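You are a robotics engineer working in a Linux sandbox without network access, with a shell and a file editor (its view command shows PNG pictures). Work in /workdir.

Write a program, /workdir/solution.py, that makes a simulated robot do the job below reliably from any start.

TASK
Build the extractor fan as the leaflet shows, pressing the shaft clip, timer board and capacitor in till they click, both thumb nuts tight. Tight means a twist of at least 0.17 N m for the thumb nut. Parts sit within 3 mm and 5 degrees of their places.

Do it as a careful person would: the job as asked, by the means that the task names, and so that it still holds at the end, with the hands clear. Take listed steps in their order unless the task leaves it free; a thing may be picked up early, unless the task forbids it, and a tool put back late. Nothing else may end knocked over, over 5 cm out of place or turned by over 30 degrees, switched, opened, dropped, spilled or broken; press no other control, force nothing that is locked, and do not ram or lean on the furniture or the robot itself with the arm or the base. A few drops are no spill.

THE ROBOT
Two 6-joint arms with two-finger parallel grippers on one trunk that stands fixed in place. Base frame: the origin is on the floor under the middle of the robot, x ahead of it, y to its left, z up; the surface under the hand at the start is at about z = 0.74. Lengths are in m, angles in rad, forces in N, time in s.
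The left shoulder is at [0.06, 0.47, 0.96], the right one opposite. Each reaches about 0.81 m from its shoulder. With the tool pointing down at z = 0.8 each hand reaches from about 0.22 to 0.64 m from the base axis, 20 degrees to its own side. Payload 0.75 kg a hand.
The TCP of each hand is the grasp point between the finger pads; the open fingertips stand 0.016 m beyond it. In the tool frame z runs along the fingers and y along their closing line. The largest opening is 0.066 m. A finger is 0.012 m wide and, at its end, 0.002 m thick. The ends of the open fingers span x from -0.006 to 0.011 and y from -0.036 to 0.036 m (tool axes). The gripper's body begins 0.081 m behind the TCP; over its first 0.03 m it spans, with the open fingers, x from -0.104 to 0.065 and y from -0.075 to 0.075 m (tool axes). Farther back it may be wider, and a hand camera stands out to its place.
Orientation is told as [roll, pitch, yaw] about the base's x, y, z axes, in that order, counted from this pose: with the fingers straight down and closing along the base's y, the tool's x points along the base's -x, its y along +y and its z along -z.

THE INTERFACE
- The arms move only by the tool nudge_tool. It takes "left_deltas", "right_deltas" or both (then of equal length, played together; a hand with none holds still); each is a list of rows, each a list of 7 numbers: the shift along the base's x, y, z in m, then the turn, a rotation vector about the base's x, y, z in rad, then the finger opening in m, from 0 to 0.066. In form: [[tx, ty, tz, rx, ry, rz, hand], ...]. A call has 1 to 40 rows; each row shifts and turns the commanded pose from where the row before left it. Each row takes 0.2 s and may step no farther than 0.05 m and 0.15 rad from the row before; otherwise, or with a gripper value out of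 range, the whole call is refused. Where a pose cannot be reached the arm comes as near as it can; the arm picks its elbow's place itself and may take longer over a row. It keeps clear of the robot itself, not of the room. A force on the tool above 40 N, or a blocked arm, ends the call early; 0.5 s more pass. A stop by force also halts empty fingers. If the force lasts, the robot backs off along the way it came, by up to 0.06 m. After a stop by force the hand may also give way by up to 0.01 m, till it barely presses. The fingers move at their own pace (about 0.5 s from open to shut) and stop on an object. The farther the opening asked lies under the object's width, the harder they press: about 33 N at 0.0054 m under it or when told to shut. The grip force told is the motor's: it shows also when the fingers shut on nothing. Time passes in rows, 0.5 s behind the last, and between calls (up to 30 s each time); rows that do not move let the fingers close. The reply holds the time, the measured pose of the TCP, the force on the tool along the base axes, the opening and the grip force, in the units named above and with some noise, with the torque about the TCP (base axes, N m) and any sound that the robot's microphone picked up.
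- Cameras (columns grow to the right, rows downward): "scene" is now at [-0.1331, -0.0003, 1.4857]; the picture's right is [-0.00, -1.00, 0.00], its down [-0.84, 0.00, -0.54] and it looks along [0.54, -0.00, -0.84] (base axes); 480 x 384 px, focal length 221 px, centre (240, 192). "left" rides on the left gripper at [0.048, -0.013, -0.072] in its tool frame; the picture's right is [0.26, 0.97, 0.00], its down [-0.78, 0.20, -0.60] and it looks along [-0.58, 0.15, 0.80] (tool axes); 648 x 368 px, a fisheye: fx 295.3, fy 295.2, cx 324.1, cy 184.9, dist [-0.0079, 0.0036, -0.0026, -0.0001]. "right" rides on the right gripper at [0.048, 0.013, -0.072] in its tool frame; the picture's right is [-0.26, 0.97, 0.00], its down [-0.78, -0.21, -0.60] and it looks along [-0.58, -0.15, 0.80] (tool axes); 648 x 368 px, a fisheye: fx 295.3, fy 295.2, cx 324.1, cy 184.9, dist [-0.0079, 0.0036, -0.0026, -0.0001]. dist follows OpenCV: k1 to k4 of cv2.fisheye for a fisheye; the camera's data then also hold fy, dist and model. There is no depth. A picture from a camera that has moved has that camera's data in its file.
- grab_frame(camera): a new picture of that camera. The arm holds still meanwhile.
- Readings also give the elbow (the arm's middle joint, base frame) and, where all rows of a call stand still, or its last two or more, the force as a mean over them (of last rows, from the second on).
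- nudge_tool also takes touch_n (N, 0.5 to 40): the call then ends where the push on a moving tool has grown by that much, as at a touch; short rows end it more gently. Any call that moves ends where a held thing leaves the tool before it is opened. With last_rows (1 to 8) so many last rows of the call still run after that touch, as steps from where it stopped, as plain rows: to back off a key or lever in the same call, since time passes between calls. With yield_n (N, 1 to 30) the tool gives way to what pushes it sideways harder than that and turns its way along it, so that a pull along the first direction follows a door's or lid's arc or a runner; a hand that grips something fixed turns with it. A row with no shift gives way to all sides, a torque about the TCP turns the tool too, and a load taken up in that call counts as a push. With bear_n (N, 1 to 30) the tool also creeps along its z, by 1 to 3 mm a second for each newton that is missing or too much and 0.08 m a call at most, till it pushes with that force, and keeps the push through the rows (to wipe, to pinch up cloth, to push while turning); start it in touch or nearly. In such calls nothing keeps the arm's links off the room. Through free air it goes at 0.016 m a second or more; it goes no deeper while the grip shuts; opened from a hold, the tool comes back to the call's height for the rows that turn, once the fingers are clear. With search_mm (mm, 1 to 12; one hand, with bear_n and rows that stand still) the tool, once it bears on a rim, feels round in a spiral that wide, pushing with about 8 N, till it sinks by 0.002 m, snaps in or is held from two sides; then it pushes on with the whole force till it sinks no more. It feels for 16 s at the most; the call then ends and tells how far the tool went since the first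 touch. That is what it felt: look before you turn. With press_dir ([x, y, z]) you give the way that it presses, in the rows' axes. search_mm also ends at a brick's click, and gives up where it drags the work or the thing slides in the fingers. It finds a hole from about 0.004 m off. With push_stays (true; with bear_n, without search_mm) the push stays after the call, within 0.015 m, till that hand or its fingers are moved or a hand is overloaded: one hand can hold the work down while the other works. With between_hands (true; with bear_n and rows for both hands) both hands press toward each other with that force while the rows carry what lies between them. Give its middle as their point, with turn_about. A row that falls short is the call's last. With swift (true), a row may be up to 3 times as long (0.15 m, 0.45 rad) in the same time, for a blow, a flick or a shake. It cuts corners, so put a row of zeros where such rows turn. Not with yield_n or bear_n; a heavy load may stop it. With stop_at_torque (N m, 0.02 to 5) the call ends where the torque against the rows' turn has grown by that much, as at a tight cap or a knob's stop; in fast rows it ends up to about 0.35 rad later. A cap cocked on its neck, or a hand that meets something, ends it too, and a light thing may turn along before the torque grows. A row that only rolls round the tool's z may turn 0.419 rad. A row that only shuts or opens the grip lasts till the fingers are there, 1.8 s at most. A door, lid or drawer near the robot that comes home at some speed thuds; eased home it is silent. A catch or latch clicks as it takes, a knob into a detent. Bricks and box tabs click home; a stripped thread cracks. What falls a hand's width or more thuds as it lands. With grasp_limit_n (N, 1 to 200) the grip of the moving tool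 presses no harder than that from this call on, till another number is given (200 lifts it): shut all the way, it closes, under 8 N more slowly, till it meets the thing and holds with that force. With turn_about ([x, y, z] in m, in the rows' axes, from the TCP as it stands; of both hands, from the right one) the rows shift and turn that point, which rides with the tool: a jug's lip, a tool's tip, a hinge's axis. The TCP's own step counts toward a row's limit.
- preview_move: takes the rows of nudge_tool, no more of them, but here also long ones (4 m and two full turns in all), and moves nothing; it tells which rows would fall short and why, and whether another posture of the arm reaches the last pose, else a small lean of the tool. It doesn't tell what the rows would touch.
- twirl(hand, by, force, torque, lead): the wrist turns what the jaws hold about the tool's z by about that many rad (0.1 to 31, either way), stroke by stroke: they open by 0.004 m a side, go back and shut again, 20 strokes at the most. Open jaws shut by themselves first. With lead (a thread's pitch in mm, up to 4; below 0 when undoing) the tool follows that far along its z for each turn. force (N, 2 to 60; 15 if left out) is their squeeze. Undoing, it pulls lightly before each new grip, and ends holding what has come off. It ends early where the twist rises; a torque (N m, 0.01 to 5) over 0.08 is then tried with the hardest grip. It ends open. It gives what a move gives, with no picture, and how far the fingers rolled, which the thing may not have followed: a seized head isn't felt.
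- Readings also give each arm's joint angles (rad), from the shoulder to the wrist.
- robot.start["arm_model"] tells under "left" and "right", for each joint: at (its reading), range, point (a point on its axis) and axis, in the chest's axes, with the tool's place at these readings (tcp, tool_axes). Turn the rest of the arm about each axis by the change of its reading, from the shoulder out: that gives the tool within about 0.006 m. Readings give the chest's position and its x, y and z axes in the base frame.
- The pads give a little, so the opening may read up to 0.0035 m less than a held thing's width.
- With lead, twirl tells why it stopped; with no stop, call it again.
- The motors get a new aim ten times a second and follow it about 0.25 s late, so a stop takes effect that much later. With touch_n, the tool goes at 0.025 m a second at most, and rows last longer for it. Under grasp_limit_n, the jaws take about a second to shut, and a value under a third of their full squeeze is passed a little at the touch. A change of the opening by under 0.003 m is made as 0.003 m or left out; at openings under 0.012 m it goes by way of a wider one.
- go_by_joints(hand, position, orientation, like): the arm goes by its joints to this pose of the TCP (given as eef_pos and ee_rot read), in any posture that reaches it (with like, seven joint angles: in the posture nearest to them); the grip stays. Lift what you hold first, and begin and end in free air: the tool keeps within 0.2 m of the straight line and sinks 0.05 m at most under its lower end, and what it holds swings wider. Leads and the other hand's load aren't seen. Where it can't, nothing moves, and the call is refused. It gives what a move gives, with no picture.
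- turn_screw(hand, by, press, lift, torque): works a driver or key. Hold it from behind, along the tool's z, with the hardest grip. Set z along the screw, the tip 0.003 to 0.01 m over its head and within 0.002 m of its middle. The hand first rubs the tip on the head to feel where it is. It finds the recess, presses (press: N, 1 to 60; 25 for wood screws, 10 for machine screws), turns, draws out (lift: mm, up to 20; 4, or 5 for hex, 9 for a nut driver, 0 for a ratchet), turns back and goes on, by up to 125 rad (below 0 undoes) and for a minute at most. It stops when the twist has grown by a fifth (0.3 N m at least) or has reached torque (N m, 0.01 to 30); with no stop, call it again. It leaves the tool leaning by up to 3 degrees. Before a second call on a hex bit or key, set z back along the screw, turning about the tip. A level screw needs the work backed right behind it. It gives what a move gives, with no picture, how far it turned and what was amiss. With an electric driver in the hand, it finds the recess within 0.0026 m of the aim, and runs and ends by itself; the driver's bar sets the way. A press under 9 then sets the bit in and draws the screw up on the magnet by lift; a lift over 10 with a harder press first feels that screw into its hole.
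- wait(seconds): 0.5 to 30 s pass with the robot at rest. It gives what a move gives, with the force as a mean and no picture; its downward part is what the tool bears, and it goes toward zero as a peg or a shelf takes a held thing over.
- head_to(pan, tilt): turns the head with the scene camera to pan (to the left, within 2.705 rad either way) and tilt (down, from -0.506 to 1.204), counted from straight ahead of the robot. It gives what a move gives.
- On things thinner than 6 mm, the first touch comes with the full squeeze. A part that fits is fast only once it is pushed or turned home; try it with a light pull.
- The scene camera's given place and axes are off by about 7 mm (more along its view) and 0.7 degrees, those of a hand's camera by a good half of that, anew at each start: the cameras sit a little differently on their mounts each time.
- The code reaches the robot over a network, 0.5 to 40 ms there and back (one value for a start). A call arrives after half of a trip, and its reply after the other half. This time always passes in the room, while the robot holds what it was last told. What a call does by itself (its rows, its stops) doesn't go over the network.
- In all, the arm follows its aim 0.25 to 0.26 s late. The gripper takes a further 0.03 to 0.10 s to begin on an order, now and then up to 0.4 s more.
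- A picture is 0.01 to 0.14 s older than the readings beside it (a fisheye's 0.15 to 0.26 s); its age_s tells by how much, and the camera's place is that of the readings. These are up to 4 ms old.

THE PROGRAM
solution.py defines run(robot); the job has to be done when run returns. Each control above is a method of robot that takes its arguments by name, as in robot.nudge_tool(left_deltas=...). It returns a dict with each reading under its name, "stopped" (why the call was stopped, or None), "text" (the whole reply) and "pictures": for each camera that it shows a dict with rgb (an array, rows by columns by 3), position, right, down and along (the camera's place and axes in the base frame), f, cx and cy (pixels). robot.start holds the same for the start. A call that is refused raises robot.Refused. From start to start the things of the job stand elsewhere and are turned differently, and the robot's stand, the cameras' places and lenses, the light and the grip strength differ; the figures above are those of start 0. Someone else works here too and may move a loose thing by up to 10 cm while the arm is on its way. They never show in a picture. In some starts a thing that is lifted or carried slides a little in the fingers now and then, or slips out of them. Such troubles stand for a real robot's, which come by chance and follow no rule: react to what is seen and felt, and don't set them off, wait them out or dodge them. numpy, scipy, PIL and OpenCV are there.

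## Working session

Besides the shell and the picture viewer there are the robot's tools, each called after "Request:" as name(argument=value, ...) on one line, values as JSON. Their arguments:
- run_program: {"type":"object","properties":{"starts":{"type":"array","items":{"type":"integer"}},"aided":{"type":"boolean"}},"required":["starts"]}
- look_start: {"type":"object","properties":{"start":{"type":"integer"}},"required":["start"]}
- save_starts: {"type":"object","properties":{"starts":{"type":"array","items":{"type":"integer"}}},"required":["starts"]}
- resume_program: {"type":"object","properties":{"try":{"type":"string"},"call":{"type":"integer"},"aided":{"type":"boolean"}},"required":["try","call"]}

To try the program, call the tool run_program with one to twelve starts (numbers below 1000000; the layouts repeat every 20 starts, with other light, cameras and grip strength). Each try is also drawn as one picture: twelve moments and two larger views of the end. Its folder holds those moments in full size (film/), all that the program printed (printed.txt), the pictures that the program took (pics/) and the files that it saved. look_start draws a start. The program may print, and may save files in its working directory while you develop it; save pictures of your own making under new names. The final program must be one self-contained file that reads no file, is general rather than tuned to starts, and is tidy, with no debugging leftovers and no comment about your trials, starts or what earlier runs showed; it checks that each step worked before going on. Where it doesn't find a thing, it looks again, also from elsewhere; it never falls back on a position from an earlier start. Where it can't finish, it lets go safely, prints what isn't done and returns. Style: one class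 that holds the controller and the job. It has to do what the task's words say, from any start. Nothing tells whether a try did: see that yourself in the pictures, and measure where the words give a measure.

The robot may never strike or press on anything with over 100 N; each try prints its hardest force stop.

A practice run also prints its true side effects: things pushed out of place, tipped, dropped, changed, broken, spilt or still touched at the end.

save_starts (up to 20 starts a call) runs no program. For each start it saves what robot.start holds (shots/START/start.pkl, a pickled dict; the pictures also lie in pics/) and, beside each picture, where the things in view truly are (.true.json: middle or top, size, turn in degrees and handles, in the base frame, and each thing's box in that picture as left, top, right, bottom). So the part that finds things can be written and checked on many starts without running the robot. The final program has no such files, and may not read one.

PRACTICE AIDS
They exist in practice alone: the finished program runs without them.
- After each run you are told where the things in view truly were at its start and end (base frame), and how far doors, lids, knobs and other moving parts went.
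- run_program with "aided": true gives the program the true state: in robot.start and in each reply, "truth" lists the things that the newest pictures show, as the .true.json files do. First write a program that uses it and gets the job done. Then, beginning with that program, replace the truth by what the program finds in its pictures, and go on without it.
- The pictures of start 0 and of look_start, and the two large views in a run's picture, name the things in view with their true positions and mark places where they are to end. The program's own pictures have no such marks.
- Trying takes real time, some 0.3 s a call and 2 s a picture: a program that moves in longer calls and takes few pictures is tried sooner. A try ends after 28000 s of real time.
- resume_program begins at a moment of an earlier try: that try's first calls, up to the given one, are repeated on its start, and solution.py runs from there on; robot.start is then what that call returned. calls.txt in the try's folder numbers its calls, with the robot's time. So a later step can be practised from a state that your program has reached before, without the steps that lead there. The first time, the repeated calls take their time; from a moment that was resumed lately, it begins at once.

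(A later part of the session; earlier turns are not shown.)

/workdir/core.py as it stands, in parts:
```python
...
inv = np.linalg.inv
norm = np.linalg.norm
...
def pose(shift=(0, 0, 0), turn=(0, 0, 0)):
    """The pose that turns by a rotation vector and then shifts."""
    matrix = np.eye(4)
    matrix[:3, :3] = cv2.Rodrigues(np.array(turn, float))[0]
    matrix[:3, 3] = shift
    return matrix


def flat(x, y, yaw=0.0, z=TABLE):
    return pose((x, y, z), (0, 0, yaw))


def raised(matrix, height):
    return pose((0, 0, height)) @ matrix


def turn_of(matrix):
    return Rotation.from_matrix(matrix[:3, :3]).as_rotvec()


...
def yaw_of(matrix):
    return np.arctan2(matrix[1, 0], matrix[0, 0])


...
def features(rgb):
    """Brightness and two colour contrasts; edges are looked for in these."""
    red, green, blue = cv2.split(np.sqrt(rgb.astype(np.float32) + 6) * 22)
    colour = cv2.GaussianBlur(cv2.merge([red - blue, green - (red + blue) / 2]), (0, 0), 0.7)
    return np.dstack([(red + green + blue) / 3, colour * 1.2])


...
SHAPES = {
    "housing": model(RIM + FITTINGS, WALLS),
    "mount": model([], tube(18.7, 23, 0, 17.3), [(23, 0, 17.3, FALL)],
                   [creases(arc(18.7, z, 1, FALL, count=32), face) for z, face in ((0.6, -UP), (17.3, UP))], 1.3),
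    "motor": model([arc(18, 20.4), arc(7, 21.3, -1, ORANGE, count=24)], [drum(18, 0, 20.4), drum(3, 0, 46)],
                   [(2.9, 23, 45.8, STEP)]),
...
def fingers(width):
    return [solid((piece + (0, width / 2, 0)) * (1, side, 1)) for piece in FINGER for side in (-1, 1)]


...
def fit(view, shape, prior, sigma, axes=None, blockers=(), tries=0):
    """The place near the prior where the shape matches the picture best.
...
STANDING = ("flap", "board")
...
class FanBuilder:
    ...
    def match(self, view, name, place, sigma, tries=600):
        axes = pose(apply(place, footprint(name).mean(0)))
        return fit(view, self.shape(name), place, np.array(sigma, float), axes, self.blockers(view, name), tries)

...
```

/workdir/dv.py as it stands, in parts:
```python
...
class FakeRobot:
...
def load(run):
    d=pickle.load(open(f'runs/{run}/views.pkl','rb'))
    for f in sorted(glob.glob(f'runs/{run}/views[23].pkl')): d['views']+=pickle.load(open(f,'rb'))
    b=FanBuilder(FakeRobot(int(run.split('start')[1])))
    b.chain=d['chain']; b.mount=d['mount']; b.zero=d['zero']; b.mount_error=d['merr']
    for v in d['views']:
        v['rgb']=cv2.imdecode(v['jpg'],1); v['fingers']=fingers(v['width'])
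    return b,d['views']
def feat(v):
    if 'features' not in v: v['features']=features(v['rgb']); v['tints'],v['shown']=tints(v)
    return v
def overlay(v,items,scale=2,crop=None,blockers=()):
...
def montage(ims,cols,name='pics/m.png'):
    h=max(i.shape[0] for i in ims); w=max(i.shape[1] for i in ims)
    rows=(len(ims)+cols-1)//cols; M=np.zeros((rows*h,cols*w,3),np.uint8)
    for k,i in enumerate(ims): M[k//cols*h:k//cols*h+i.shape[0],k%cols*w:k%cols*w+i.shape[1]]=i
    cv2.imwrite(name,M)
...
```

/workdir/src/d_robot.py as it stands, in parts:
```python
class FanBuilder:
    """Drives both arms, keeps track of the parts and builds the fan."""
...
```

View /workdir/pics/m.png

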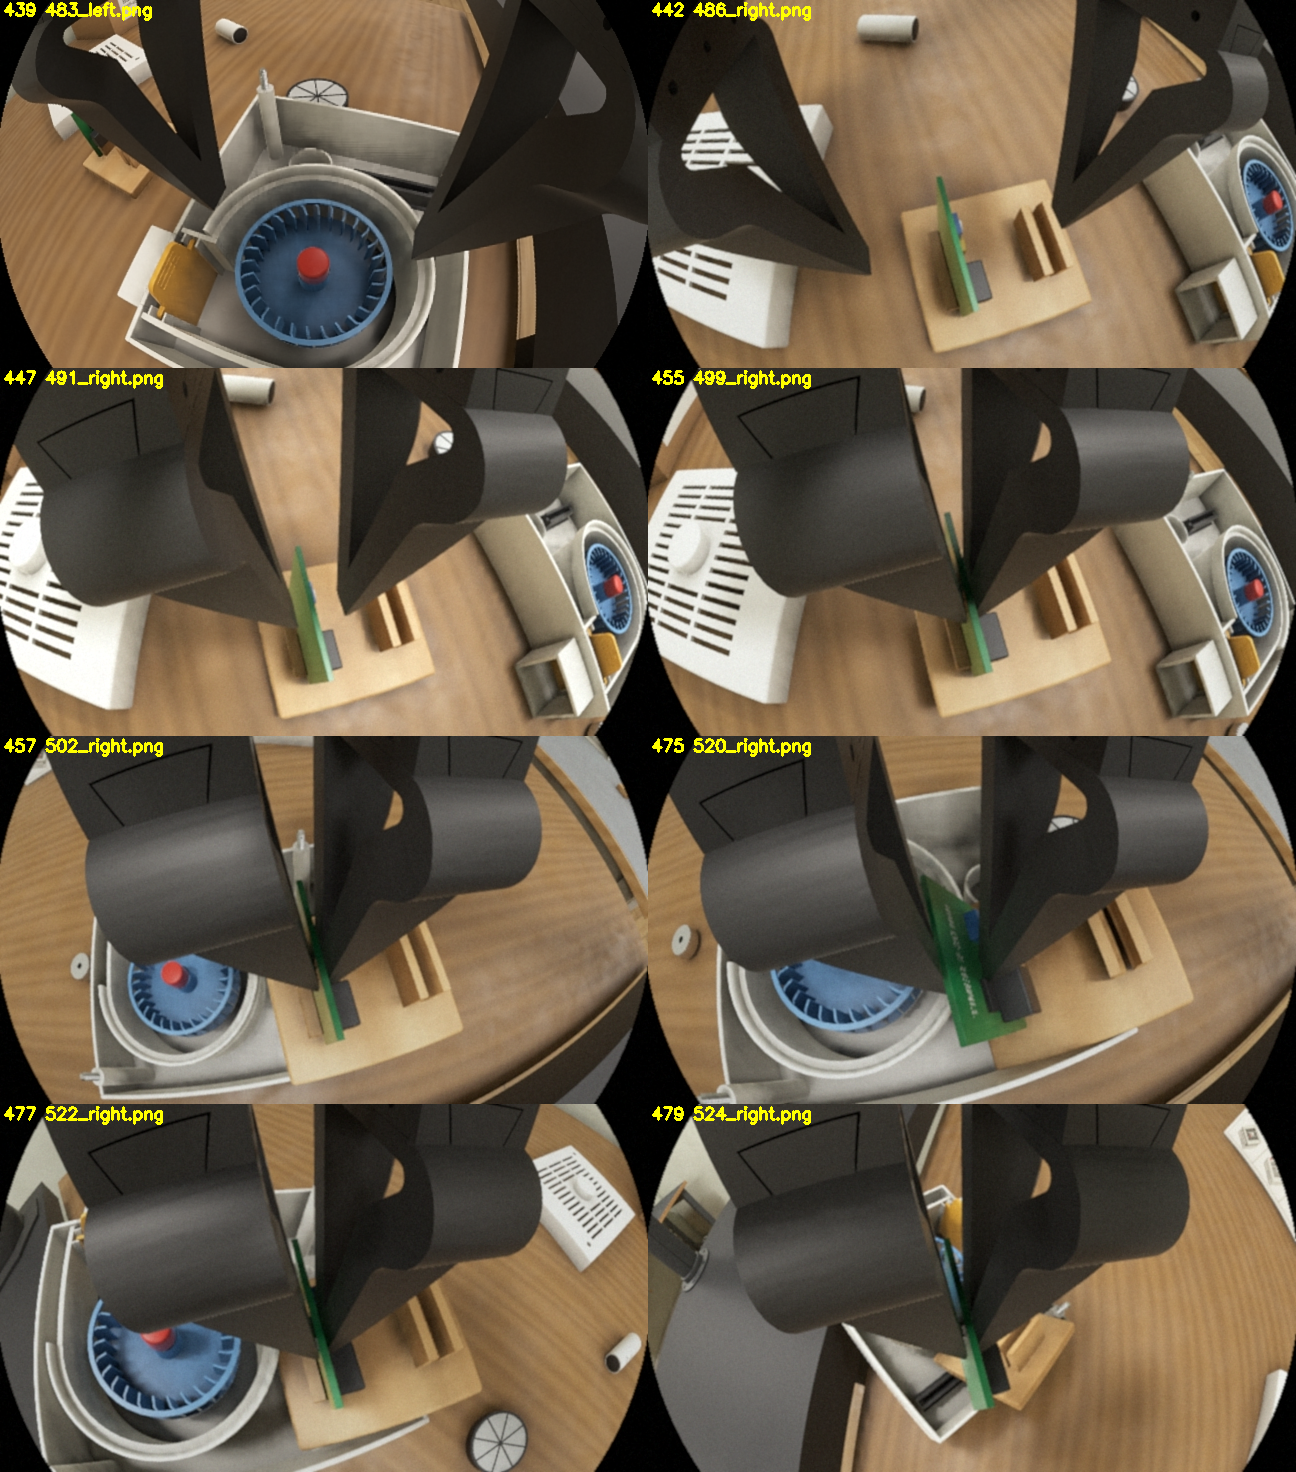

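```bash
cd /workdir; cat dev/hooks.py; cat dev/full.py; cat dev/e79.py; ls runs | grep -E "^06[01]" | tr '\n' ' '; ls runs/060_start304; grep -n "def pick" -A32 src/e_handle.py; cat ed.py
```

```text
import pickle, time, traceback
np.set_printoptions(precision=2,suppress=True,linewidth=220)
NAMES={'fan housing':'housing','draught flap':'flap','rubber motor mount':'mount','fan motor':'motor','blue impeller':'impeller','grey inlet ring':'ring','round lint filter':'filter','grille cover':'cover','red shaft clip':'clip','timer board':'board','capacitor':'capacitor','thumb nut':'nut','small slotted holder':'holder','leaflet':'leaflet'}
class Dev(FanBuilder):
    def __init__(self,robot):
        self.f=open('out.txt','w'); self.n=0; self.views=[]; self.truth=robot.start.get('truth',[]); self.t0=time.process_time()
        super().__init__(robot)
    def log(self,*a): print('[%d %.0fs]'%(self.n,self.reading['t']),*[round(float(x),2) if isinstance(x,(float,np.floating)) else x for x in a],file=self.f,flush=True)
    def call(self,control,**k):
        r=super().call(control,**k); self.n+=1
        if control=='grab_frame': self.pic={a:b for a,b in r['pictures'][k['camera']].items() if a!='rgb'}
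        if r.get('truth'): self.truth=r['truth']
        if control!='grab_frame':
            odd=[l for l in r['text'].split('\n') if l and not l.startswith(('t:','left_','right_','chest','head','left joints','right joints'))]
            if odd or r['stopped']: self.log('  !!',control,r['stopped'],odd)
        return r
    def look(self,hand,*a,**k):
        v=super().look(hand,*a,**k); v['n']=self.n; v['pic']=self.pic; v['read']={a:b for a,b in self.reading.items() if a.startswith(hand)}
        import copy
        self.views.append({**{a:b for a,b in v.items() if a not in('features','fingers','rgb','tints','shown')},'jpg':cv2.imencode('.png',v['rgb'])[1],'truth':self.truth,'where':copy.deepcopy(self.where),'held':copy.deepcopy(self.held),'fitted':list(self.fitted)})
        return v
    def tr(self,name):
        return [(np.array(t['centre'])*1000,t['yaw'],t['tilt']) for t in self.truth if NAMES.get(t['name'])==name]
    def true_place(self,name,i=0):
        c,yaw,tilt=self.tr(name)[i]; yaw=np.radians(yaw)
        if name=='housing': return flat(c[0],c[1],yaw)@pose((0,-11.5,0))
        return flat(c[0],c[1],yaw,750. if name in('flap','board') else TABLE)
    def save(self):
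        self.log('cpu',time.process_time()-self.t0)
        pickle.dump(self.views[85:170],open('views2.pkl','wb')); pickle.dump(self.views[170:],open('views3.pkl','wb'))
        pickle.dump(dict(views=self.views[:85],zero=self.zero,merr=self.mount_error,mount=self.mount,lag=self.lag,chain=self.chain),open('views.pkl','wb'))
    def state(self,name):
        pickle.dump({k:v for k,v in self.__dict__.items() if k not in('robot','f','views','reading','persist') and not callable(v)}|{'reading':{a:b for a,b in self.reading.items() if a not in('pictures','truth')}},open(name,'wb'))
def _note(self,*w):
    out=[]
    for x in w:
        if isinstance(x,dict): out+=[x['change'][:3],np.degrees(x['change'][3:]),'found %.0f match %.2f'%(x['found'],x['match'])]; self.views[-1].setdefault('fits',[]).append((w[1],x['place']))
        else: out.append(x)
    self.log(*out)
Dev.note=_note
def calib(b,h):
    H=b.where['housing']; c=H[:3,3]; az=bearing(h,c)
    for dh,lean,back,z in ((0,0.1,40,170),(0.9,0.0,20,140),(-0.9,0.0,20,140),(0,0.5,110,130),(0.7,0.45,90,150),(-0.7,0.45,90,150),(1.9,0,10,140),(-1.9,0,10,140)):
        hd=az+dh; T0=tool_at(c+[0,0,z]-back*np.array([np.cos(hd),np.sin(hd),0]),hd,lean); T=within_reach(h,T0)
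        if not np.isfinite(strain(h,T[None])[0]) or (norm(T-T0)>60 and abs(dh)>1): continue
        b.travel(h,T); v=b.look(h); n=sum(s['hand']==h for s in b.sightings)
        ok=b.sight_housing(v,(10,10,6,3,3,3) if n<3 else (3,3,3,1,1,1),3000 if n<3 else 600)
        if not ok: b.log('sight failed',dh,lean)
    b.log(h,b.zero[h]*1000,b.mount_error[h][:3],b.mount_error[h][3:]*1000,b.where['housing'][:2,3],norm(b.calibrate(),axis=1))
def take_truth(b):
    for n in NAMES.values():
        for i,(c,yaw,tilt) in enumerate(b.tr(n)):
            if n=='leaflet': continue
            T=b.true_place(n,i)
            if n=='capacitor': T=T@pose((0,0,12.5),(0,np.pi/2,0))@pose((0,0,-27))
            if n=='board': T=T@pose((-5.5,0,0),(0,0.02,0))
            k=n
            if n=='nut': k='nut 1' if 'nut 1' not in b.where or norm(b.where['nut 1'][:2,3]-T[:2,3])<5 else 'nut 2'
            b.where.setdefault(k,T)
def aided_start(b):
    take_truth(b)
    for h in HANDS: b.park(h)
    for h in HANDS:
        for y in(100,400):
            b.travel(h,tool_at((380,y if h=='left' else -y,1020),0,0.2)); b.look(h); take_truth(b)
        b.park(h)
    b.log(sorted(b.where))
def run(robot):
    if STATE:
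        import base64,zlib
        b=Dev.__new__(Dev); d=pickle.loads(zlib.decompress(base64.b64decode(STATE)))
        b.tipped={'capacitor'}; b.__dict__.update(d); b.robot=robot; b.f=open('out.txt','w'); b.views=[]; b.reading={**d.get('reading',{}),**robot.start}; b.t0=time.process_time()
        if 'left_eef_pos' not in b.reading: b.reading.update(robot.wait(seconds=0.5)); b.n+=1
    else: b=Dev(robot)
    try: experiment(b)
    except Exception: b.log(traceback.format_exc()); print('EXC',traceback.format_exc()[-300:])
    b.state(f'state{b.n}.pkl'); b.save()
def true_rel(b,n):
    if b.tr(kind_of(n)) and b.tr('housing'):
        for c,yaw,tilt in b.tr(kind_of(n)): b.log('TRUE',n,apply(inv(b.true_place('housing')),c),round(yaw-b.tr('housing')[0][1]),tilt,'H',b.tr('housing')[0][:2])
MID={'housing':(0,11.5,42),'flap':(0,0,31),'mount':(0,0,8.6),'motor':(0,0,23),'impeller':(0,0,10.5),'ring':(0,0,7),'filter':(0,0,7),'cover':(0,0,20.4),'clip':(0,0,6),'board':(5.6,0,29),'capacitor':(0,0,27),'nut':(0,0,7)}
def _check(self,hand,view):
    FanBuilder.check_hold(self,hand,view)
    view=self.views[-1]; n,hold=self.held[hand]; P=view['tool']@hold; c=apply(P,MID[kind_of(n)]); T=self.tr(kind_of(n))
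    if T:
        t=min(T,key=lambda t:norm(t[0]-c)); e=c-t[0]
        if n!='housing' and self.tr('housing') and norm(c[:2]-self.where['housing'][:2,3])<130:
            F=dict(self.views[-1].get('fits',[])); e[:2]-=(apply(self.where['housing'],MID['housing'])-self.tr('housing')[0][0])[:2]
        else: e[:2]=0
        self.log('inhand',n,'below tcp',view['tool'][2,3]-t[0][2],'tilt',t[2],np.degrees(tilt_of(P)),'err',e,'w',self.width(hand))
Dev.check_hold=_check
def ang(b,n):
    if b.tr('nut') and b.tr('housing'):
        for c,yaw,tilt in b.tr('nut'):
            p=apply(inv(b.true_place('housing')),c)
            if norm(p[:2]-SEATS[n][0][:2])<5: return round(yaw-b.tr('housing')[0][1])%360
def watch(b):
    def note(*w):
        _note(b,*w)
        if w[0]=='turn' and (w[2]>36.9 or w[2]<1.2): b.log('   T',w[1],'%.2f %.2f'%(w[2],w[4]),ang(b,'nut 1'),ang(b,'nut 2'))
        if w[0] in('firm','tightened','brace'): b.log('   T',w[0],ang(b,'nut 1'),ang(b,'nut 2'))
    b.note=note
def experiment(b):
    """whole job with truth logging where available"""
    persist=b.persist; watch(b)
    def p(step,*a):
        b.log('=====',step.__name__,*a); b.state(f'state{b.n}.pkl')
        try: persist(step,*a)
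        except b.Failed as e: b.log('FAILED',e); raise
        if a: true_rel(b,a[0])
        if step.__name__=='tighten_nuts': true_rel(b,'nut 1'); true_rel(b,'cover')
        if a and a[0]=='filter':
            for n in ('mount','flap','motor','impeller','clip','board','capacitor','ring'): true_rel(b,n)
        if step.__name__=='find_parts' and b.truth:
            T={}
            for v in b.views:
                b.truth=v['truth']
                for n in b.where:
                    if b.tr(kind_of(n)): T[n]=min([(round(norm(apply(b.where[n],footprint(n).mean(0))[:2]-c[:2]))) for c,_,_ in b.tr(kind_of(n))]+[T.get(n,999)])
            b.log('errors',T)
    b.persist=p
    b.build()
HOUS={0: (0.628, 0.126), 1: (0.401, 0.12), 2: (0.569, 0.069), 3: (0.544, 0.019), 4: (0.468, 0.135), 5: (0.514, 0.131), 6: (0.567, 0.04), 9: (0.549, 0.06)}
CASES={0:('mount',[],(22,5)),1:('mount',[],(-10,25)),2:('ring',[],(30,10)),3:('filter',['ring'],(40,10)),4:('nut 1',['cover'],(-35,-25)),5:('impeller',['mount','motor'],(25,0)),6:('motor',['mount'],(15,20)),9:('clip',['mount','motor','impeller'],(62,-5))}
def experiment(b):
    """lets a part fall over the fan once"""
    b.persist(b.find_parts); b.persist(b.place_housing)
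    import pickle
    h=np.array([t['centre'] for t in b.robot.start['truth'] if t['name']=='fan housing'][0][:2])
    k=min(HOUS,key=lambda k:norm(h-HOUS[k])); name,before,off=CASES[k]
    for n in before: b.persist(b.install,n)
    ins=b.insert
    def insert(hand,n):
        b.insert=ins
        P=b.posed(hand,b.seat(n)); P[:3,3]+=b.where['housing'][:3,:3]@np.r_[off,0]
        b.park(OTHER[hand]); b.travel(hand,within_reach(hand,raised(P,max(30,92-SEATS[n][0][2]))@inv(b.held[hand][1])))
        h=b.held[hand]; b.held[hand]=None; b.grip(hand,OPEN if n!='mount' else 14); b.look(hand); true_rel(b,n); b.held[hand]=h; b.lose(hand)
    b.insert=insert
    b.log('===== install',name)
    try: b.persist(b.install,name)
    finally: true_rel(b,name); b.withdraw()
060_start1020 060_start304 060_start305 060_start306 060_start307 060_start308 060_start310 060_start312 060_start313 060_start314 060_start315 060_start319 061_start1000 061_start1001 061_start1002 061_start1003 061_start1004 061_start1005 061_start1006 061_start1009 calls.txt
film
film.png
out.txt
pics
printed.txt
solution.py
state0.pkl
state1105.pkl
state1160.pkl
state119.pkl
state183.pkl
state250.pkl
state300.pkl
state346.pkl
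state394.pkl
state443.pkl
state515.pkl
state560.pkl
state626.pkl
state675.pkl
state72.pkl
state874.pkl
views.pkl
views2.pkl
views3.pkl
123:    def pick(self, hand, name, grip):
124-        """Takes a part, looking at it on the way, and lifts it a little; one that lies askew is squared up gently."""
125-        tool = self.options(hand, name, self.where[name], self.maps(name), [grip])[1][0]
126-        hold = inv(tool) @ self.where[name]
127-        rise = apply(self.where[name], footprint(name))[:, 2].max() + 6 - apply(tool, (7, 0, TIP))[2]
128-        slant = 1.3 if name in STANDING else 0.3
129-        view = self.look_from(hand, within_reach(hand, raised(tool, rise + 18)))
130-        if not self.spot(view, name, (6, 6, 1, slant, slant, 4)):
131-            raise self.Lost(name)
132-        self.grip(hand, grip[1] + 14, 200)
133-        self.settle(hand, raised(self.where[name] @ inv(hold), rise), 1.0, 3)
134-        if not self.spot(self.look(hand), name, (1.5, 1.5, 1, 0.3, 0.3, 1), 0.3):
135-            raise self.Lost(name)
136-        tool = self.where[name] @ inv(hold)
137-        self.move(hand, raised(tool, 3), 6)
138-        self.settle(hand, tool, 0.6, 4)
139-        if 0.3 < abs(hold[1, 2]) < 0.95:
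140-            self.grip(hand, 0, 7)
141-        if 0.3 < abs(hold[1, 2]) < 0.6:
142-            hold = pose((2, 0, 10), np.cross(hold[:3, 2], hold[:3, 2] * (1.1, 0, 1.1))) @ pose((-2, 0, -10)) @ hold
143-        self.grip(hand, 0, HANDLING[kind_of(name)][2])
144-        self.source[hand] = self.tool(hand)
145-        offset = twist_of(inv(self.source[hand]) @ tool) * (1, 0, 1, 0, 1, 0)
146-        self.taken[hand] = pose(offset[:3], offset[3:]) @ hold
147-        self.held[hand] = name, self.taken[hand]
148-        del self.where[name]
149-        self.note("grip", name, self.width(hand), self.reading[hand + "_finger_force"], twist_of(inv(tool) @ self.tool(hand)))
150-        self.move(hand, within_reach(hand, raised(self.tool(hand), 30)), 6)
151-        self.check_hold(hand, self.look(hand))
152-
153-    def let_go(self, hand, room=9.0):
154-        self.grip(hand, self.width(hand) + room)
155-        self.move(hand, within_reach(hand, raised(self.tool(hand), 35)), 8)
def sub(f,a,b,cnt=1):
    f='src/'+f+'.py' if '/' not in f else f
    s=open(f).read(); assert s.count(a)>=1,(f,a); open(f,'w').write(s.replace(a,b) if cnt==0 else s.replace(a,b,cnt))
def cut(f,start,end,new):
    f='src/'+f+'.py' if '/' not in f else f
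    s=open(f).read(); i=s.index(start); j=s.index(end,i+1) if end else len(s); open(f,'w').write(s[:i]+new+s[j:])
```

```bash
cd /workdir; python3 - <<'E'
import cv2,numpy as np
ims=[cv2.resize(cv2.imread(f'runs/062_start2009/pics/{n}_right.png')[::-1,::-1][120:368,220:480],None,fx=2.5,fy=2.5,interpolation=cv2.INTER_CUBIC) for n in (486,491,499,502)]
cv2.imwrite('pics/m.png',np.vstack([np.hstack(ims[:2]),np.hstack(ims[2:])]))
E
```

```text
(no output)
```

View /workdir/pics/m.png

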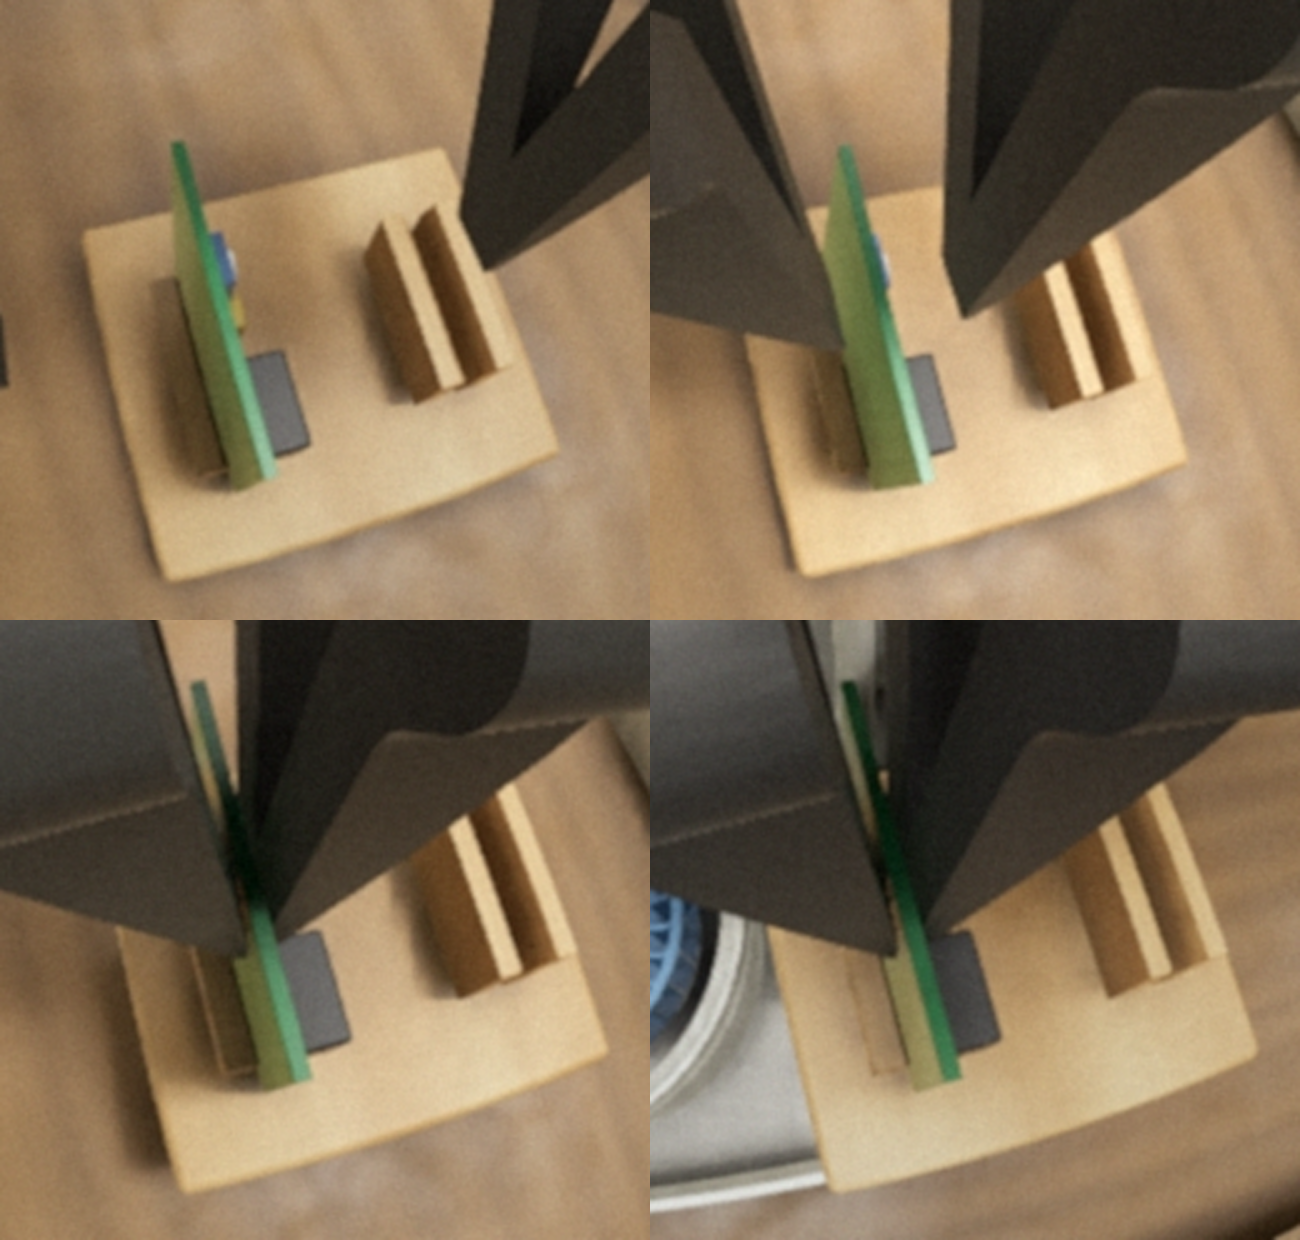

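```bash
cd /workdir; cat > t108.py <<'E'
from dv import *
import os
out=[]
for run in sorted(os.listdir('runs')):
    if run[:3] not in ('053','054','055','056','057','058','060') or not os.path.exists(f'runs/{run}/views.pkl'): continue
    try: b,V=load(run)
    except Exception as e: print(run,e); continue
    for i,v in enumerate(V):
        h=v['held'][v['hand']]
        if h and h[0] in STANDING and not V[i-1]['held'][v['hand']] and 'holder' in v['where']:
            keep=lambda u:{k:u[k] for k in u if k not in('rgb',)}
            out.append((run,h[0],[keep(u) for u in V[i-2:i+1]]))
pickle.dump(out,open('lifts.pkl','wb')); print(len(out))
E
time python3 t108.py
cat > t109.py <<'E'
from dv import *
L=pickle.load(open('lifts.pkl','rb')); b=FanBuilder(FakeRobot(0)); ims=[]
for run,name,vs in L[::9][:12]:
    v=vs[0]; v['rgb']=cv2.imdecode(v['jpg'],1); feat(v); b.where=v['where']; b.held=v['held']; b.fitted=v['fitted']
    f=b.match(v,'holder',b.where['holder'],(4,4,1,.5,.5,3))
    t=[t for t in v['truth'] if 'holder' in t['name']]
    print(run,name,f['change'][:3],np.degrees(f['change'][3:]),round(f['found']),round(f['match'],2),t[0]['size'] if t else '')
    ims.append(np.ascontiguousarray(overlay(v,[(SHAPES['holder'],f['place'])],1.5,(430,360))))
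montage(ims,3)
E
python3 t109.py
```

```text
71
056_start1007 flap [-0.36 -1.38  0.92] [0.27 0.14 0.89] 60 0.82 [0.08, 0.09, 0.032]
056_start1017 flap [-0.74 -0.21 -0.46] [-0.19 -0.11  0.89] 69 0.97 [0.08, 0.09, 0.032]
056_start1028 flap [-1.76  0.89 -1.75] [ 0.15  0.11 -1.47] 62 0.82 [0.08, 0.09, 0.032]
058_start1016 flap [-0.46  0.84 -0.88] [ 0.01 -0.01 -0.18] 56 0.94 [0.08, 0.09, 0.032]
058_start1023 board [-2.68 -1.02 -0.7 ] [-0.26  0.07 -0.17] 76 0.92 [0.08, 0.09, 0.032]
058_start1035 flap [ 5.59 -3.57  0.03] [ 0.01 -0.02 -2.36] 11 0.17 [0.08, 0.09, 0.032]
060_start305 board [-0.87  0.3  -1.62] [-0.1  -0.02 -2.28] 80 0.93 [0.08, 0.09, 0.032]
060_start313 flap [ 1.73 -2.94 -0.78] [  0.03   0.08 -10.1 ] 70 0.92 [0.08, 0.09, 0.032]
real	0m36.822s
user	0m33.424s
sys	0m2.065s
```

View /workdir/pics/m.png

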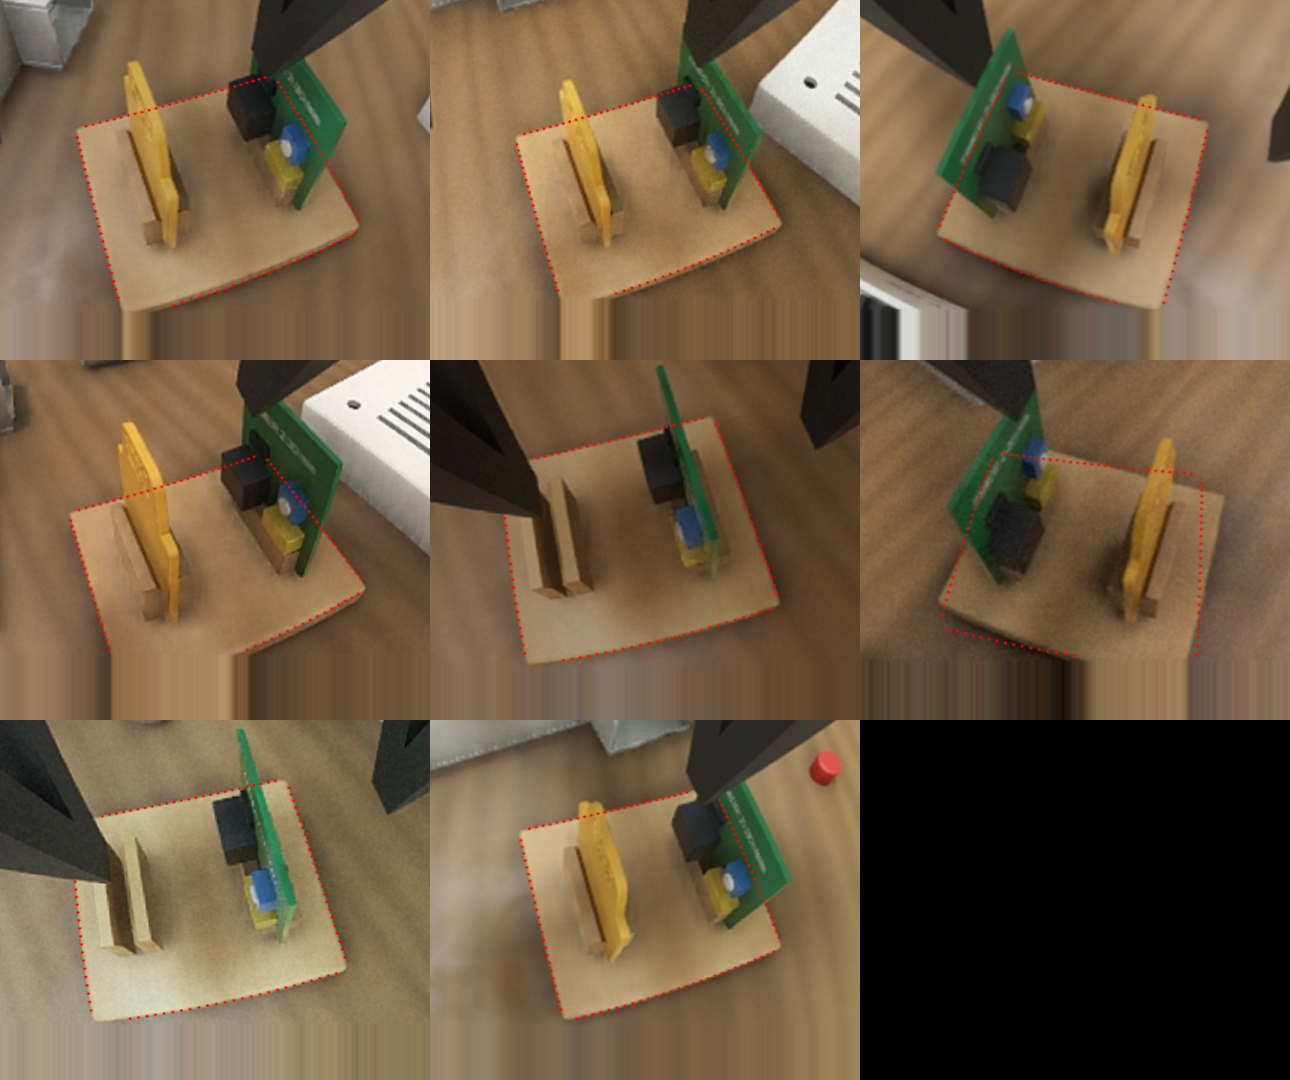

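```bash
cd /workdir; cat > t110.py <<'E'
from dv import *
L=pickle.load(open('lifts.pkl','rb')); b=FanBuilder(FakeRobot(0)); ims=[]
def under(name,P,H):
    yaw=yaw_of(P)+(np.pi/2 if name=='board' else 0)
    return min((flat(*P[:2,3],yaw+t)@pose((0,23.5,0)) for t in (0,np.pi)),key=lambda p:norm((p-H)[:2,3]))
for run,name,vs in L:
    for v in vs: v['rgb']=cv2.imdecode(v['jpg'],1)
    v=feat(vs[2]); b.where=v['where']; b.held=v['held']; b.fitted=v['fitted']
    P=dict(vs[1]['fits'])[name]; H=under(name,P,b.where['holder'])
    C=v['tool']@v['held'][v['hand']][1]@inv(P)@H
    f,g=(b.match(v,'holder',p,(4,4,1.5,2,2,3),1500) for p in (H,C))
    print(run,name,'lift %.0f'%(C[2,3]-740),f['change'][:3].round(1),np.degrees(f['change'][3:]).round(1),round(f['found']),round(f['match'],2),'| hang',round(g['found']),round(g['match'],2),g['change'][2].round(1))
E
python3 t110.py
```

```text
056_start1007 flap lift 27 [-4.7 -1.6 -1.4] [ 0.   0.  -0.2] 63 0.94 | hang 36 0.51 -0.1
056_start1007 board lift 33 [-2.8 -0.1 -0.3] [-0.4 -0.4 -0.2] 72 0.92 | hang 40 0.55 -0.1
056_start1011 flap lift 32 [-0.8 -1.7  0.5] [ 0.3 -0.4  0.2] 60 0.92 | hang 39 0.55 -0.7
056_start1012 flap lift 27 [-2.9 -2.1 -0.7] [ 0.7 -0.1 -0.2] 44 0.88 | hang 23 0.42 0.2
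056_start1012 board lift 30 [-0.3 -1.  -0.9] [ 0.  -0.2 -0.7] 50 0.98 | hang 13 0.25 -0.3
056_start1013 flap lift 30 [ 0.4  0.2 -0.6] [0.4 0.8 0.2] 55 0.92 | hang 43 0.58 0.0
056_start1013 board lift 31 [-2.   0.7 -1. ] [ 0.5 -0.  -0.5] 68 0.97 | hang 38 0.52 -1.6
056_start1016 flap lift 29 [ 1.6 -0.  -0.7] [ 0.  -0.3 -1. ] 30 0.92 | hang 11 0.2 -0.1
056_start1016 board lift 31 [-2.3  1.8 -1. ] [ 0.2 -0.2 -0.2] 56 0.96 | hang 16 0.27 -0.6
056_start1017 flap lift 25 [-1.3 -0.3  0.3] [ 1.4 -0.3 -0.6] 60 0.97 | hang 32 0.4 -0.3
056_start1017 board lift 29 [-3.8  0.5 -0.3] [-0.2 -0.2 -0.3] 60 0.94 | hang 22 0.31 -0.3
056_start1018 flap lift 29 [-1.   0.2 -0.4] [ 0.  -0.2  0.2] 34 0.95 | hang 11 0.17 -0.1
056_start1018 board lift 21 [-4.7 -1.7 -1.2] [ 0.6 -0.1 -0.3] 77 0.93 | hang 35 0.47 -0.5
056_start1019 flap lift 30 [ 1.3  0.2 -1.5] [ 0.8 -0.4 -0.1] 31 0.92 | hang 9 0.14 0.1
056_start1019 board lift 31 [-0.6  1.6 -1.8] [ 0.1 -0.4 -0.2] 50 0.98 | hang 13 0.26 -0.2
056_start1019 board lift 30 [-0.5 -4.1 -0.1] [0.1 0.2 0.7] 31 0.75 | hang 25 0.59 -0.2
056_start1025 flap lift 23 [-0.2  0.5 -1. ] [ 1.4 -0.6  0.2] 41 0.93 | hang 18 0.32 -0.2
056_start1025 board lift 29 [-0.9  1.5 -2.1] [-0.2 -0.2  0.2] 62 0.95 | hang 19 0.31 -0.2
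056_start1028 flap lift 30 [-0.7 -0.6 -1.5] [-0.   1.6 -0.4] 52 0.82 | hang 35 0.48 -0.0
056_start1028 board lift 27 [-2.8  0.1 -2.4] [ 0.5 -0.5 -0.3] 61 0.87 | hang 19 0.32 -0.2
056_start1030 flap lift 27 [-0.7  0.3 -0.9] [ 0.2 -0.3  0.1] 58 0.92 | hang 31 0.39 0.1
056_start1030 board lift 26 [-2.3 -1.8 -0.5] [-0.  -0.4  0.2] 70 0.93 | hang 42 0.59 -0.2
056_start1034 flap lift 26 [ 0.  -1.6 -0.6] [-0.   0.1 -0.7] 73 0.94 | hang 44 0.64 -0.3
056_start1034 board lift 29 [-1.   0.9 -0.7] [ 0.4 -0.3  0.2] 55 0.95 | hang 33 0.6 -0.2
056_start1034 board lift 29 [ 1.7 13.2  0.3] [ 0.1 -0.2 -0.6] 22 0.28 | hang 19 0.26 -0.0
058_start1011 flap lift 32 [ 1.4 -0.3  0.5] [-0.1 -0.1 -0.1] 58 0.88 | hang 41 0.55 0.0
058_start1011 board lift 30 [0.5 0.9 1.2] [ 0.  -0.3  0. ] 62 0.98 | hang 17 0.31 0.1
058_start1016 flap lift 24 [-0.4 -0.4 -0.6] [ 1.4 -0.4 -0.1] 41 0.95 | hang 17 0.31 0.1
058_start1016 board lift 29 [-1.9  1.9 -1. ] [ 0.3 -0.4  0.1] 55 0.97 | hang 15 0.26 -0.4
058_start1017 flap lift 24 [0.6 1.  0.4] [ 1.3 -0.4 -0.2] 60 0.97 | hang 38 0.45 0.2
058_start1017 board lift 31 [-2.8  2.7 -0.3] [-0.3 -0.2 -0.2] 61 0.94 | hang 24 0.34 -0.6
058_start1021 flap lift 29 [-0.1  0.8 -1.4] [ 1.5 -0.1 -0.9] 41 0.92 | hang 17 0.25 -0.2
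058_start1021 board lift 31 [ 0.4  1.5 -2.4] [ 0.3 -0.6 -0.2] 68 0.97 | hang 24 0.38 -0.5
058_start1022 flap lift 27 [-1.4  3.2 -0.9] [-0.8 -0.2  0.2] 48 0.97 | hang 22 0.34 0.3
058_start1022 board lift 29 [-1.8  0.5 -1.1] [ 0.6  0.4 -0.5] 73 0.95 | hang 27 0.32 -0.3
058_start1023 flap lift 27 [-1.5 -0.3 -0.4] [ 0.9 -0.6  0.2] 54 0.95 | hang 28 0.38 0.2
058_start1023 board lift 29 [-2.5  2.  -0.6] [-0.3 -0.3  0.3] 71 0.93 | hang 28 0.43 -0.1
058_start1024 flap lift 23 [-1.5 -3.  -0.2] [ 1.4  0.2 -0.7] 53 0.96 | hang 28 0.44 -0.1
058_start1024 board lift 30 [-3.6  0.3 -0.4] [ 0.3 -0.2 -0.5] 54 0.96 | hang 18 0.3 0.0
058_start1026 flap lift 27 [-0.9 -0.  -1.2] [0.6 0.4 0.1] 56 0.92 | hang 12 0.18 0.1
058_start1026 board lift 29 [-1.  -3.  -0.5] [ 0.1  0.3 -0.6] 54 0.97 | hang 22 0.35 0.5
058_start1026 board lift 31 [ 0.6 -2.9 -0.2] [-0.1 -0.1 -0.2] 10 0.29 | hang 25 0.48 0.2
058_start1026 board lift 29 [0.9 1.2 0. ] [ 0.1 -0.   0.4] 9 0.29 | hang 26 0.51 0.5
058_start1029 flap lift 32 [-0.9 -0.2 -0.8] [ 0.1  0.2 -0.4] 53 0.89 | hang 35 0.5 -0.0
058_start1029 board lift 28 [-0.3  0.2 -0.7] [-0.5 -0.8 -0.1] 63 0.88 | hang 35 0.54 -0.1
058_start1035 flap lift 29 [-1.1  1.2 -0.6] [ 0.1 -0.   0. ] 50 0.89 | hang 39 0.49 -2.4
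058_start1035 board lift 28 [-2.5 -0.5 -0. ] [ 0.1  0.2 -0.5] 70 0.93 | hang 40 0.57 -0.1
058_start1038 flap lift 26 [-0.5 -0.1 -0.5] [ 0.1 -0.1 -0.2] 40 0.98 | hang 15 0.23 0.4
058_start1038 board lift 29 [-1.9  0.2 -1.3] [ 0.4 -0.1  0. ] 70 0.96 | hang 25 0.38 -0.1
060_start1020 flap lift 23 [-2.  -5.7 -0.7] [-0.8 -0.3 -0. ] 38 0.89 | hang 19 0.27 1.2
060_start1020 board lift 28 [ 1.8  1.  -0.3] [-0.4  0.2  0.1] 34 0.82 | hang 10 0.2 -0.3
060_start304 flap lift 27 [-1.3 -2.  -0.3] [ 1.1  0.2 -0. ] 49 0.92 | hang 27 0.41 -0.3
060_start304 board lift 28 [-4.  -0.  -0.4] [ 0.3 -0.1  0.3] 52 0.97 | hang 16 0.29 0.2
060_start305 flap lift 24 [ 0.4  0.1 -1.2] [ 1.  -0.1  0.2] 37 0.92 | hang 16 0.3 -0.2
060_start305 board lift 31 [-1.1  1.4 -1.8] [-0.2 -0.3 -0.3] 59 0.83 | hang 19 0.4 -0.3
060_start306 flap lift 29 [-1.3 -0.7 -1.2] [-0.1 -0.1  0. ] 59 0.96 | hang 23 0.26 0.1
060_start306 board lift 31 [-3.   0.5 -0.8] [ 1.  -0.2 -0.1] 57 0.93 | hang 15 0.2 0.5
060_start307 flap lift 27 [-1.7 -1.6 -1. ] [ 0.4 -0.1 -0.3] 64 0.9 | hang 42 0.54 -0.0
060_start307 board lift 33 [-0.4  1.4 -0.8] [ 0.1 -0.1 -0.7] 54 0.96 | hang 16 0.28 -0.1
060_start310 flap lift 28 [-0.3  2.2 -0.1] [-1.3 -0.4 -0.3] 49 0.96 | hang 23 0.32 -0.1
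060_start310 board lift 24 [-3.6  0.2 -0.9] [-0.1 -0.4 -0.3] 67 0.92 | hang 40 0.58 -0.0
060_start312 flap lift 23 [-1.5 -2.3 -0.6] [ 0.9 -0.1 -0.5] 49 0.86 | hang 24 0.44 0.1
060_start312 board lift 32 [-0.2 -1.6 -0.6] [-0.  -0.5 -0.2] 61 0.95 | hang 21 0.35 -0.6
060_start313 flap lift 26 [ 0.5 -0.9 -1.1] [-0.   0.3 -0.2] 58 0.88 | hang 43 0.56 -0.0
060_start313 board lift 28 [-3.8  0.4 -1.2] [ 0.3 -0.1  0.1] 54 0.98 | hang 15 0.27 -0.2
060_start314 flap lift 31 [-0.4 -0.3 -1. ] [-0.3  0.2  0.1] 77 0.96 | hang 43 0.58 -0.7
060_start314 board lift 27 [-2.2  0.2 -0.9] [ 0.3 -0.3  0.1] 63 0.96 | hang 37 0.6 -0.1
060_start315 flap lift 27 [-1.3  1.   0. ] [-1.  -0.4 -0.1] 46 0.88 | hang 38 0.59 -2.2
060_start315 board lift 30 [-1.2 -1.6  0.5] [-0.2  0.5 -0.4] 65 0.93 | hang 39 0.61 0.1
060_start319 flap lift 19 [-1.9  1.5 -2.3] [ 0.2  0.2 -0. ] 46 0.95 | hang 26 0.57 -1.3
060_start319 board lift 32 [-0.9  1.1 -2. ] [ 0.  -0.4 -0.3] 48 0.96 | hang 13 0.25 0.0
```

```bash
cd /workdir; cat > t111.py <<'E'
from dv import *
b=FanBuilder(FakeRobot(9)); ims=[]
def view(n,w):
    p=f'runs/062_start2009/pics/{n}_right'; j=json.load(open(p+'.json')); C=np.eye(4); C[:3,:3]=Rotation.from_matrix(np.transpose([j[k] for k in('right','down','along')])).as_matrix(); C[:3,3]=np.multiply(j['position'],1000)
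    rgb=cv2.imread(p+'.png')[...,::-1].copy()
    return dict(hand='right',rgb=rgb,features=features(rgb),camera=C,tool=C@inv(b.mount['right']),fingers=fingers(w),width=w,lens=(j['f'],j['fy'],j['cx'],j['cy'],*j['dist']))
H0=flat(514,-114,np.radians(-97)); B0=H0@pose((0,23.5,10),(0,0,-np.pi/2))
last=None
for n,w in ((486,66),(491,15),(499,1),(502,1)):
    v=view(n,w)
    if n==499: H0=raised(H0,30)
    if n==502: H0=v['camera']@inv(last['camera'])@H0
    f=max((fit(v,SHAPES['holder'],H0,np.array((s,s,5,2.5,2.5,4.)),None,(),6000) for s in (4,8,14)),key=lambda f:f['found']*f['match']); H0=f['place']
    g=fit(v,SHAPES['board'],H0@pose((0,23.5,10),(0,0,-np.pi/2)),np.array((2,3,3,2,4,2.)),None,(),3000)
    r=inv(H0)@g['place']
    print(n,'holder',H0[:3,3],np.degrees(turn_of(inv(flat(0,0,yaw_of(H0)))@H0)),round(f['found']),round(f['match'],2),'board in holder',r[:3,3],np.degrees(turn_of(r@pose(turn=(0,0,np.pi/2)))),round(g['match'],2))
    t=inv(v['tool'])@g['place']; print('    board in tool',t[:3,3],t[:3,2])
    ims.append(np.ascontiguousarray(overlay(v,[(SHAPES['holder'],H0),(SHAPES['board'],g['place'])],2,(600,500)))); last=v
montage(ims,2)
E
python3 t111.py
```

```text
486 holder [ 518.79 -113.4   738.44] [-0.71 -0.15 -0.  ] 85 0.81 board in holder [ 0.83 18.62 10.89] [-4.04  0.36  0.41] 0.87
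    board in tool [-5.    3.79 75.51] [ 0.15  0.06 -0.99]
491 holder [ 518.67 -113.02  737.97] [-1.65 -0.57 -0.01] 59 0.75 board in holder [ 0.06 23.06 10.14] [ 1.65 -0.17  0.51] 0.64
    board in tool [-5.62 10.11 78.05] [ 0.2  -0.08 -0.98]
499 holder [ 514.57 -111.73  763.09] [-0.22 -1.19 -0.  ] 47 0.63 board in holder [ 0.83 24.29  9.62] [-3.24  0.09 -0.21] 0.66
    board in tool [-4.45  4.46 62.33] [ 0.2  -0.02 -0.98]
502 holder [ 274.12 -155.18  811.18] [ 2.37 -0.49  0.01] 61 0.84 board in holder [ 0.32 24.31  9.65] [-3.54  1.07 -0.48] 0.58
    board in tool [-3.2   3.62 56.19] [ 0.2   0.   -0.98]
```

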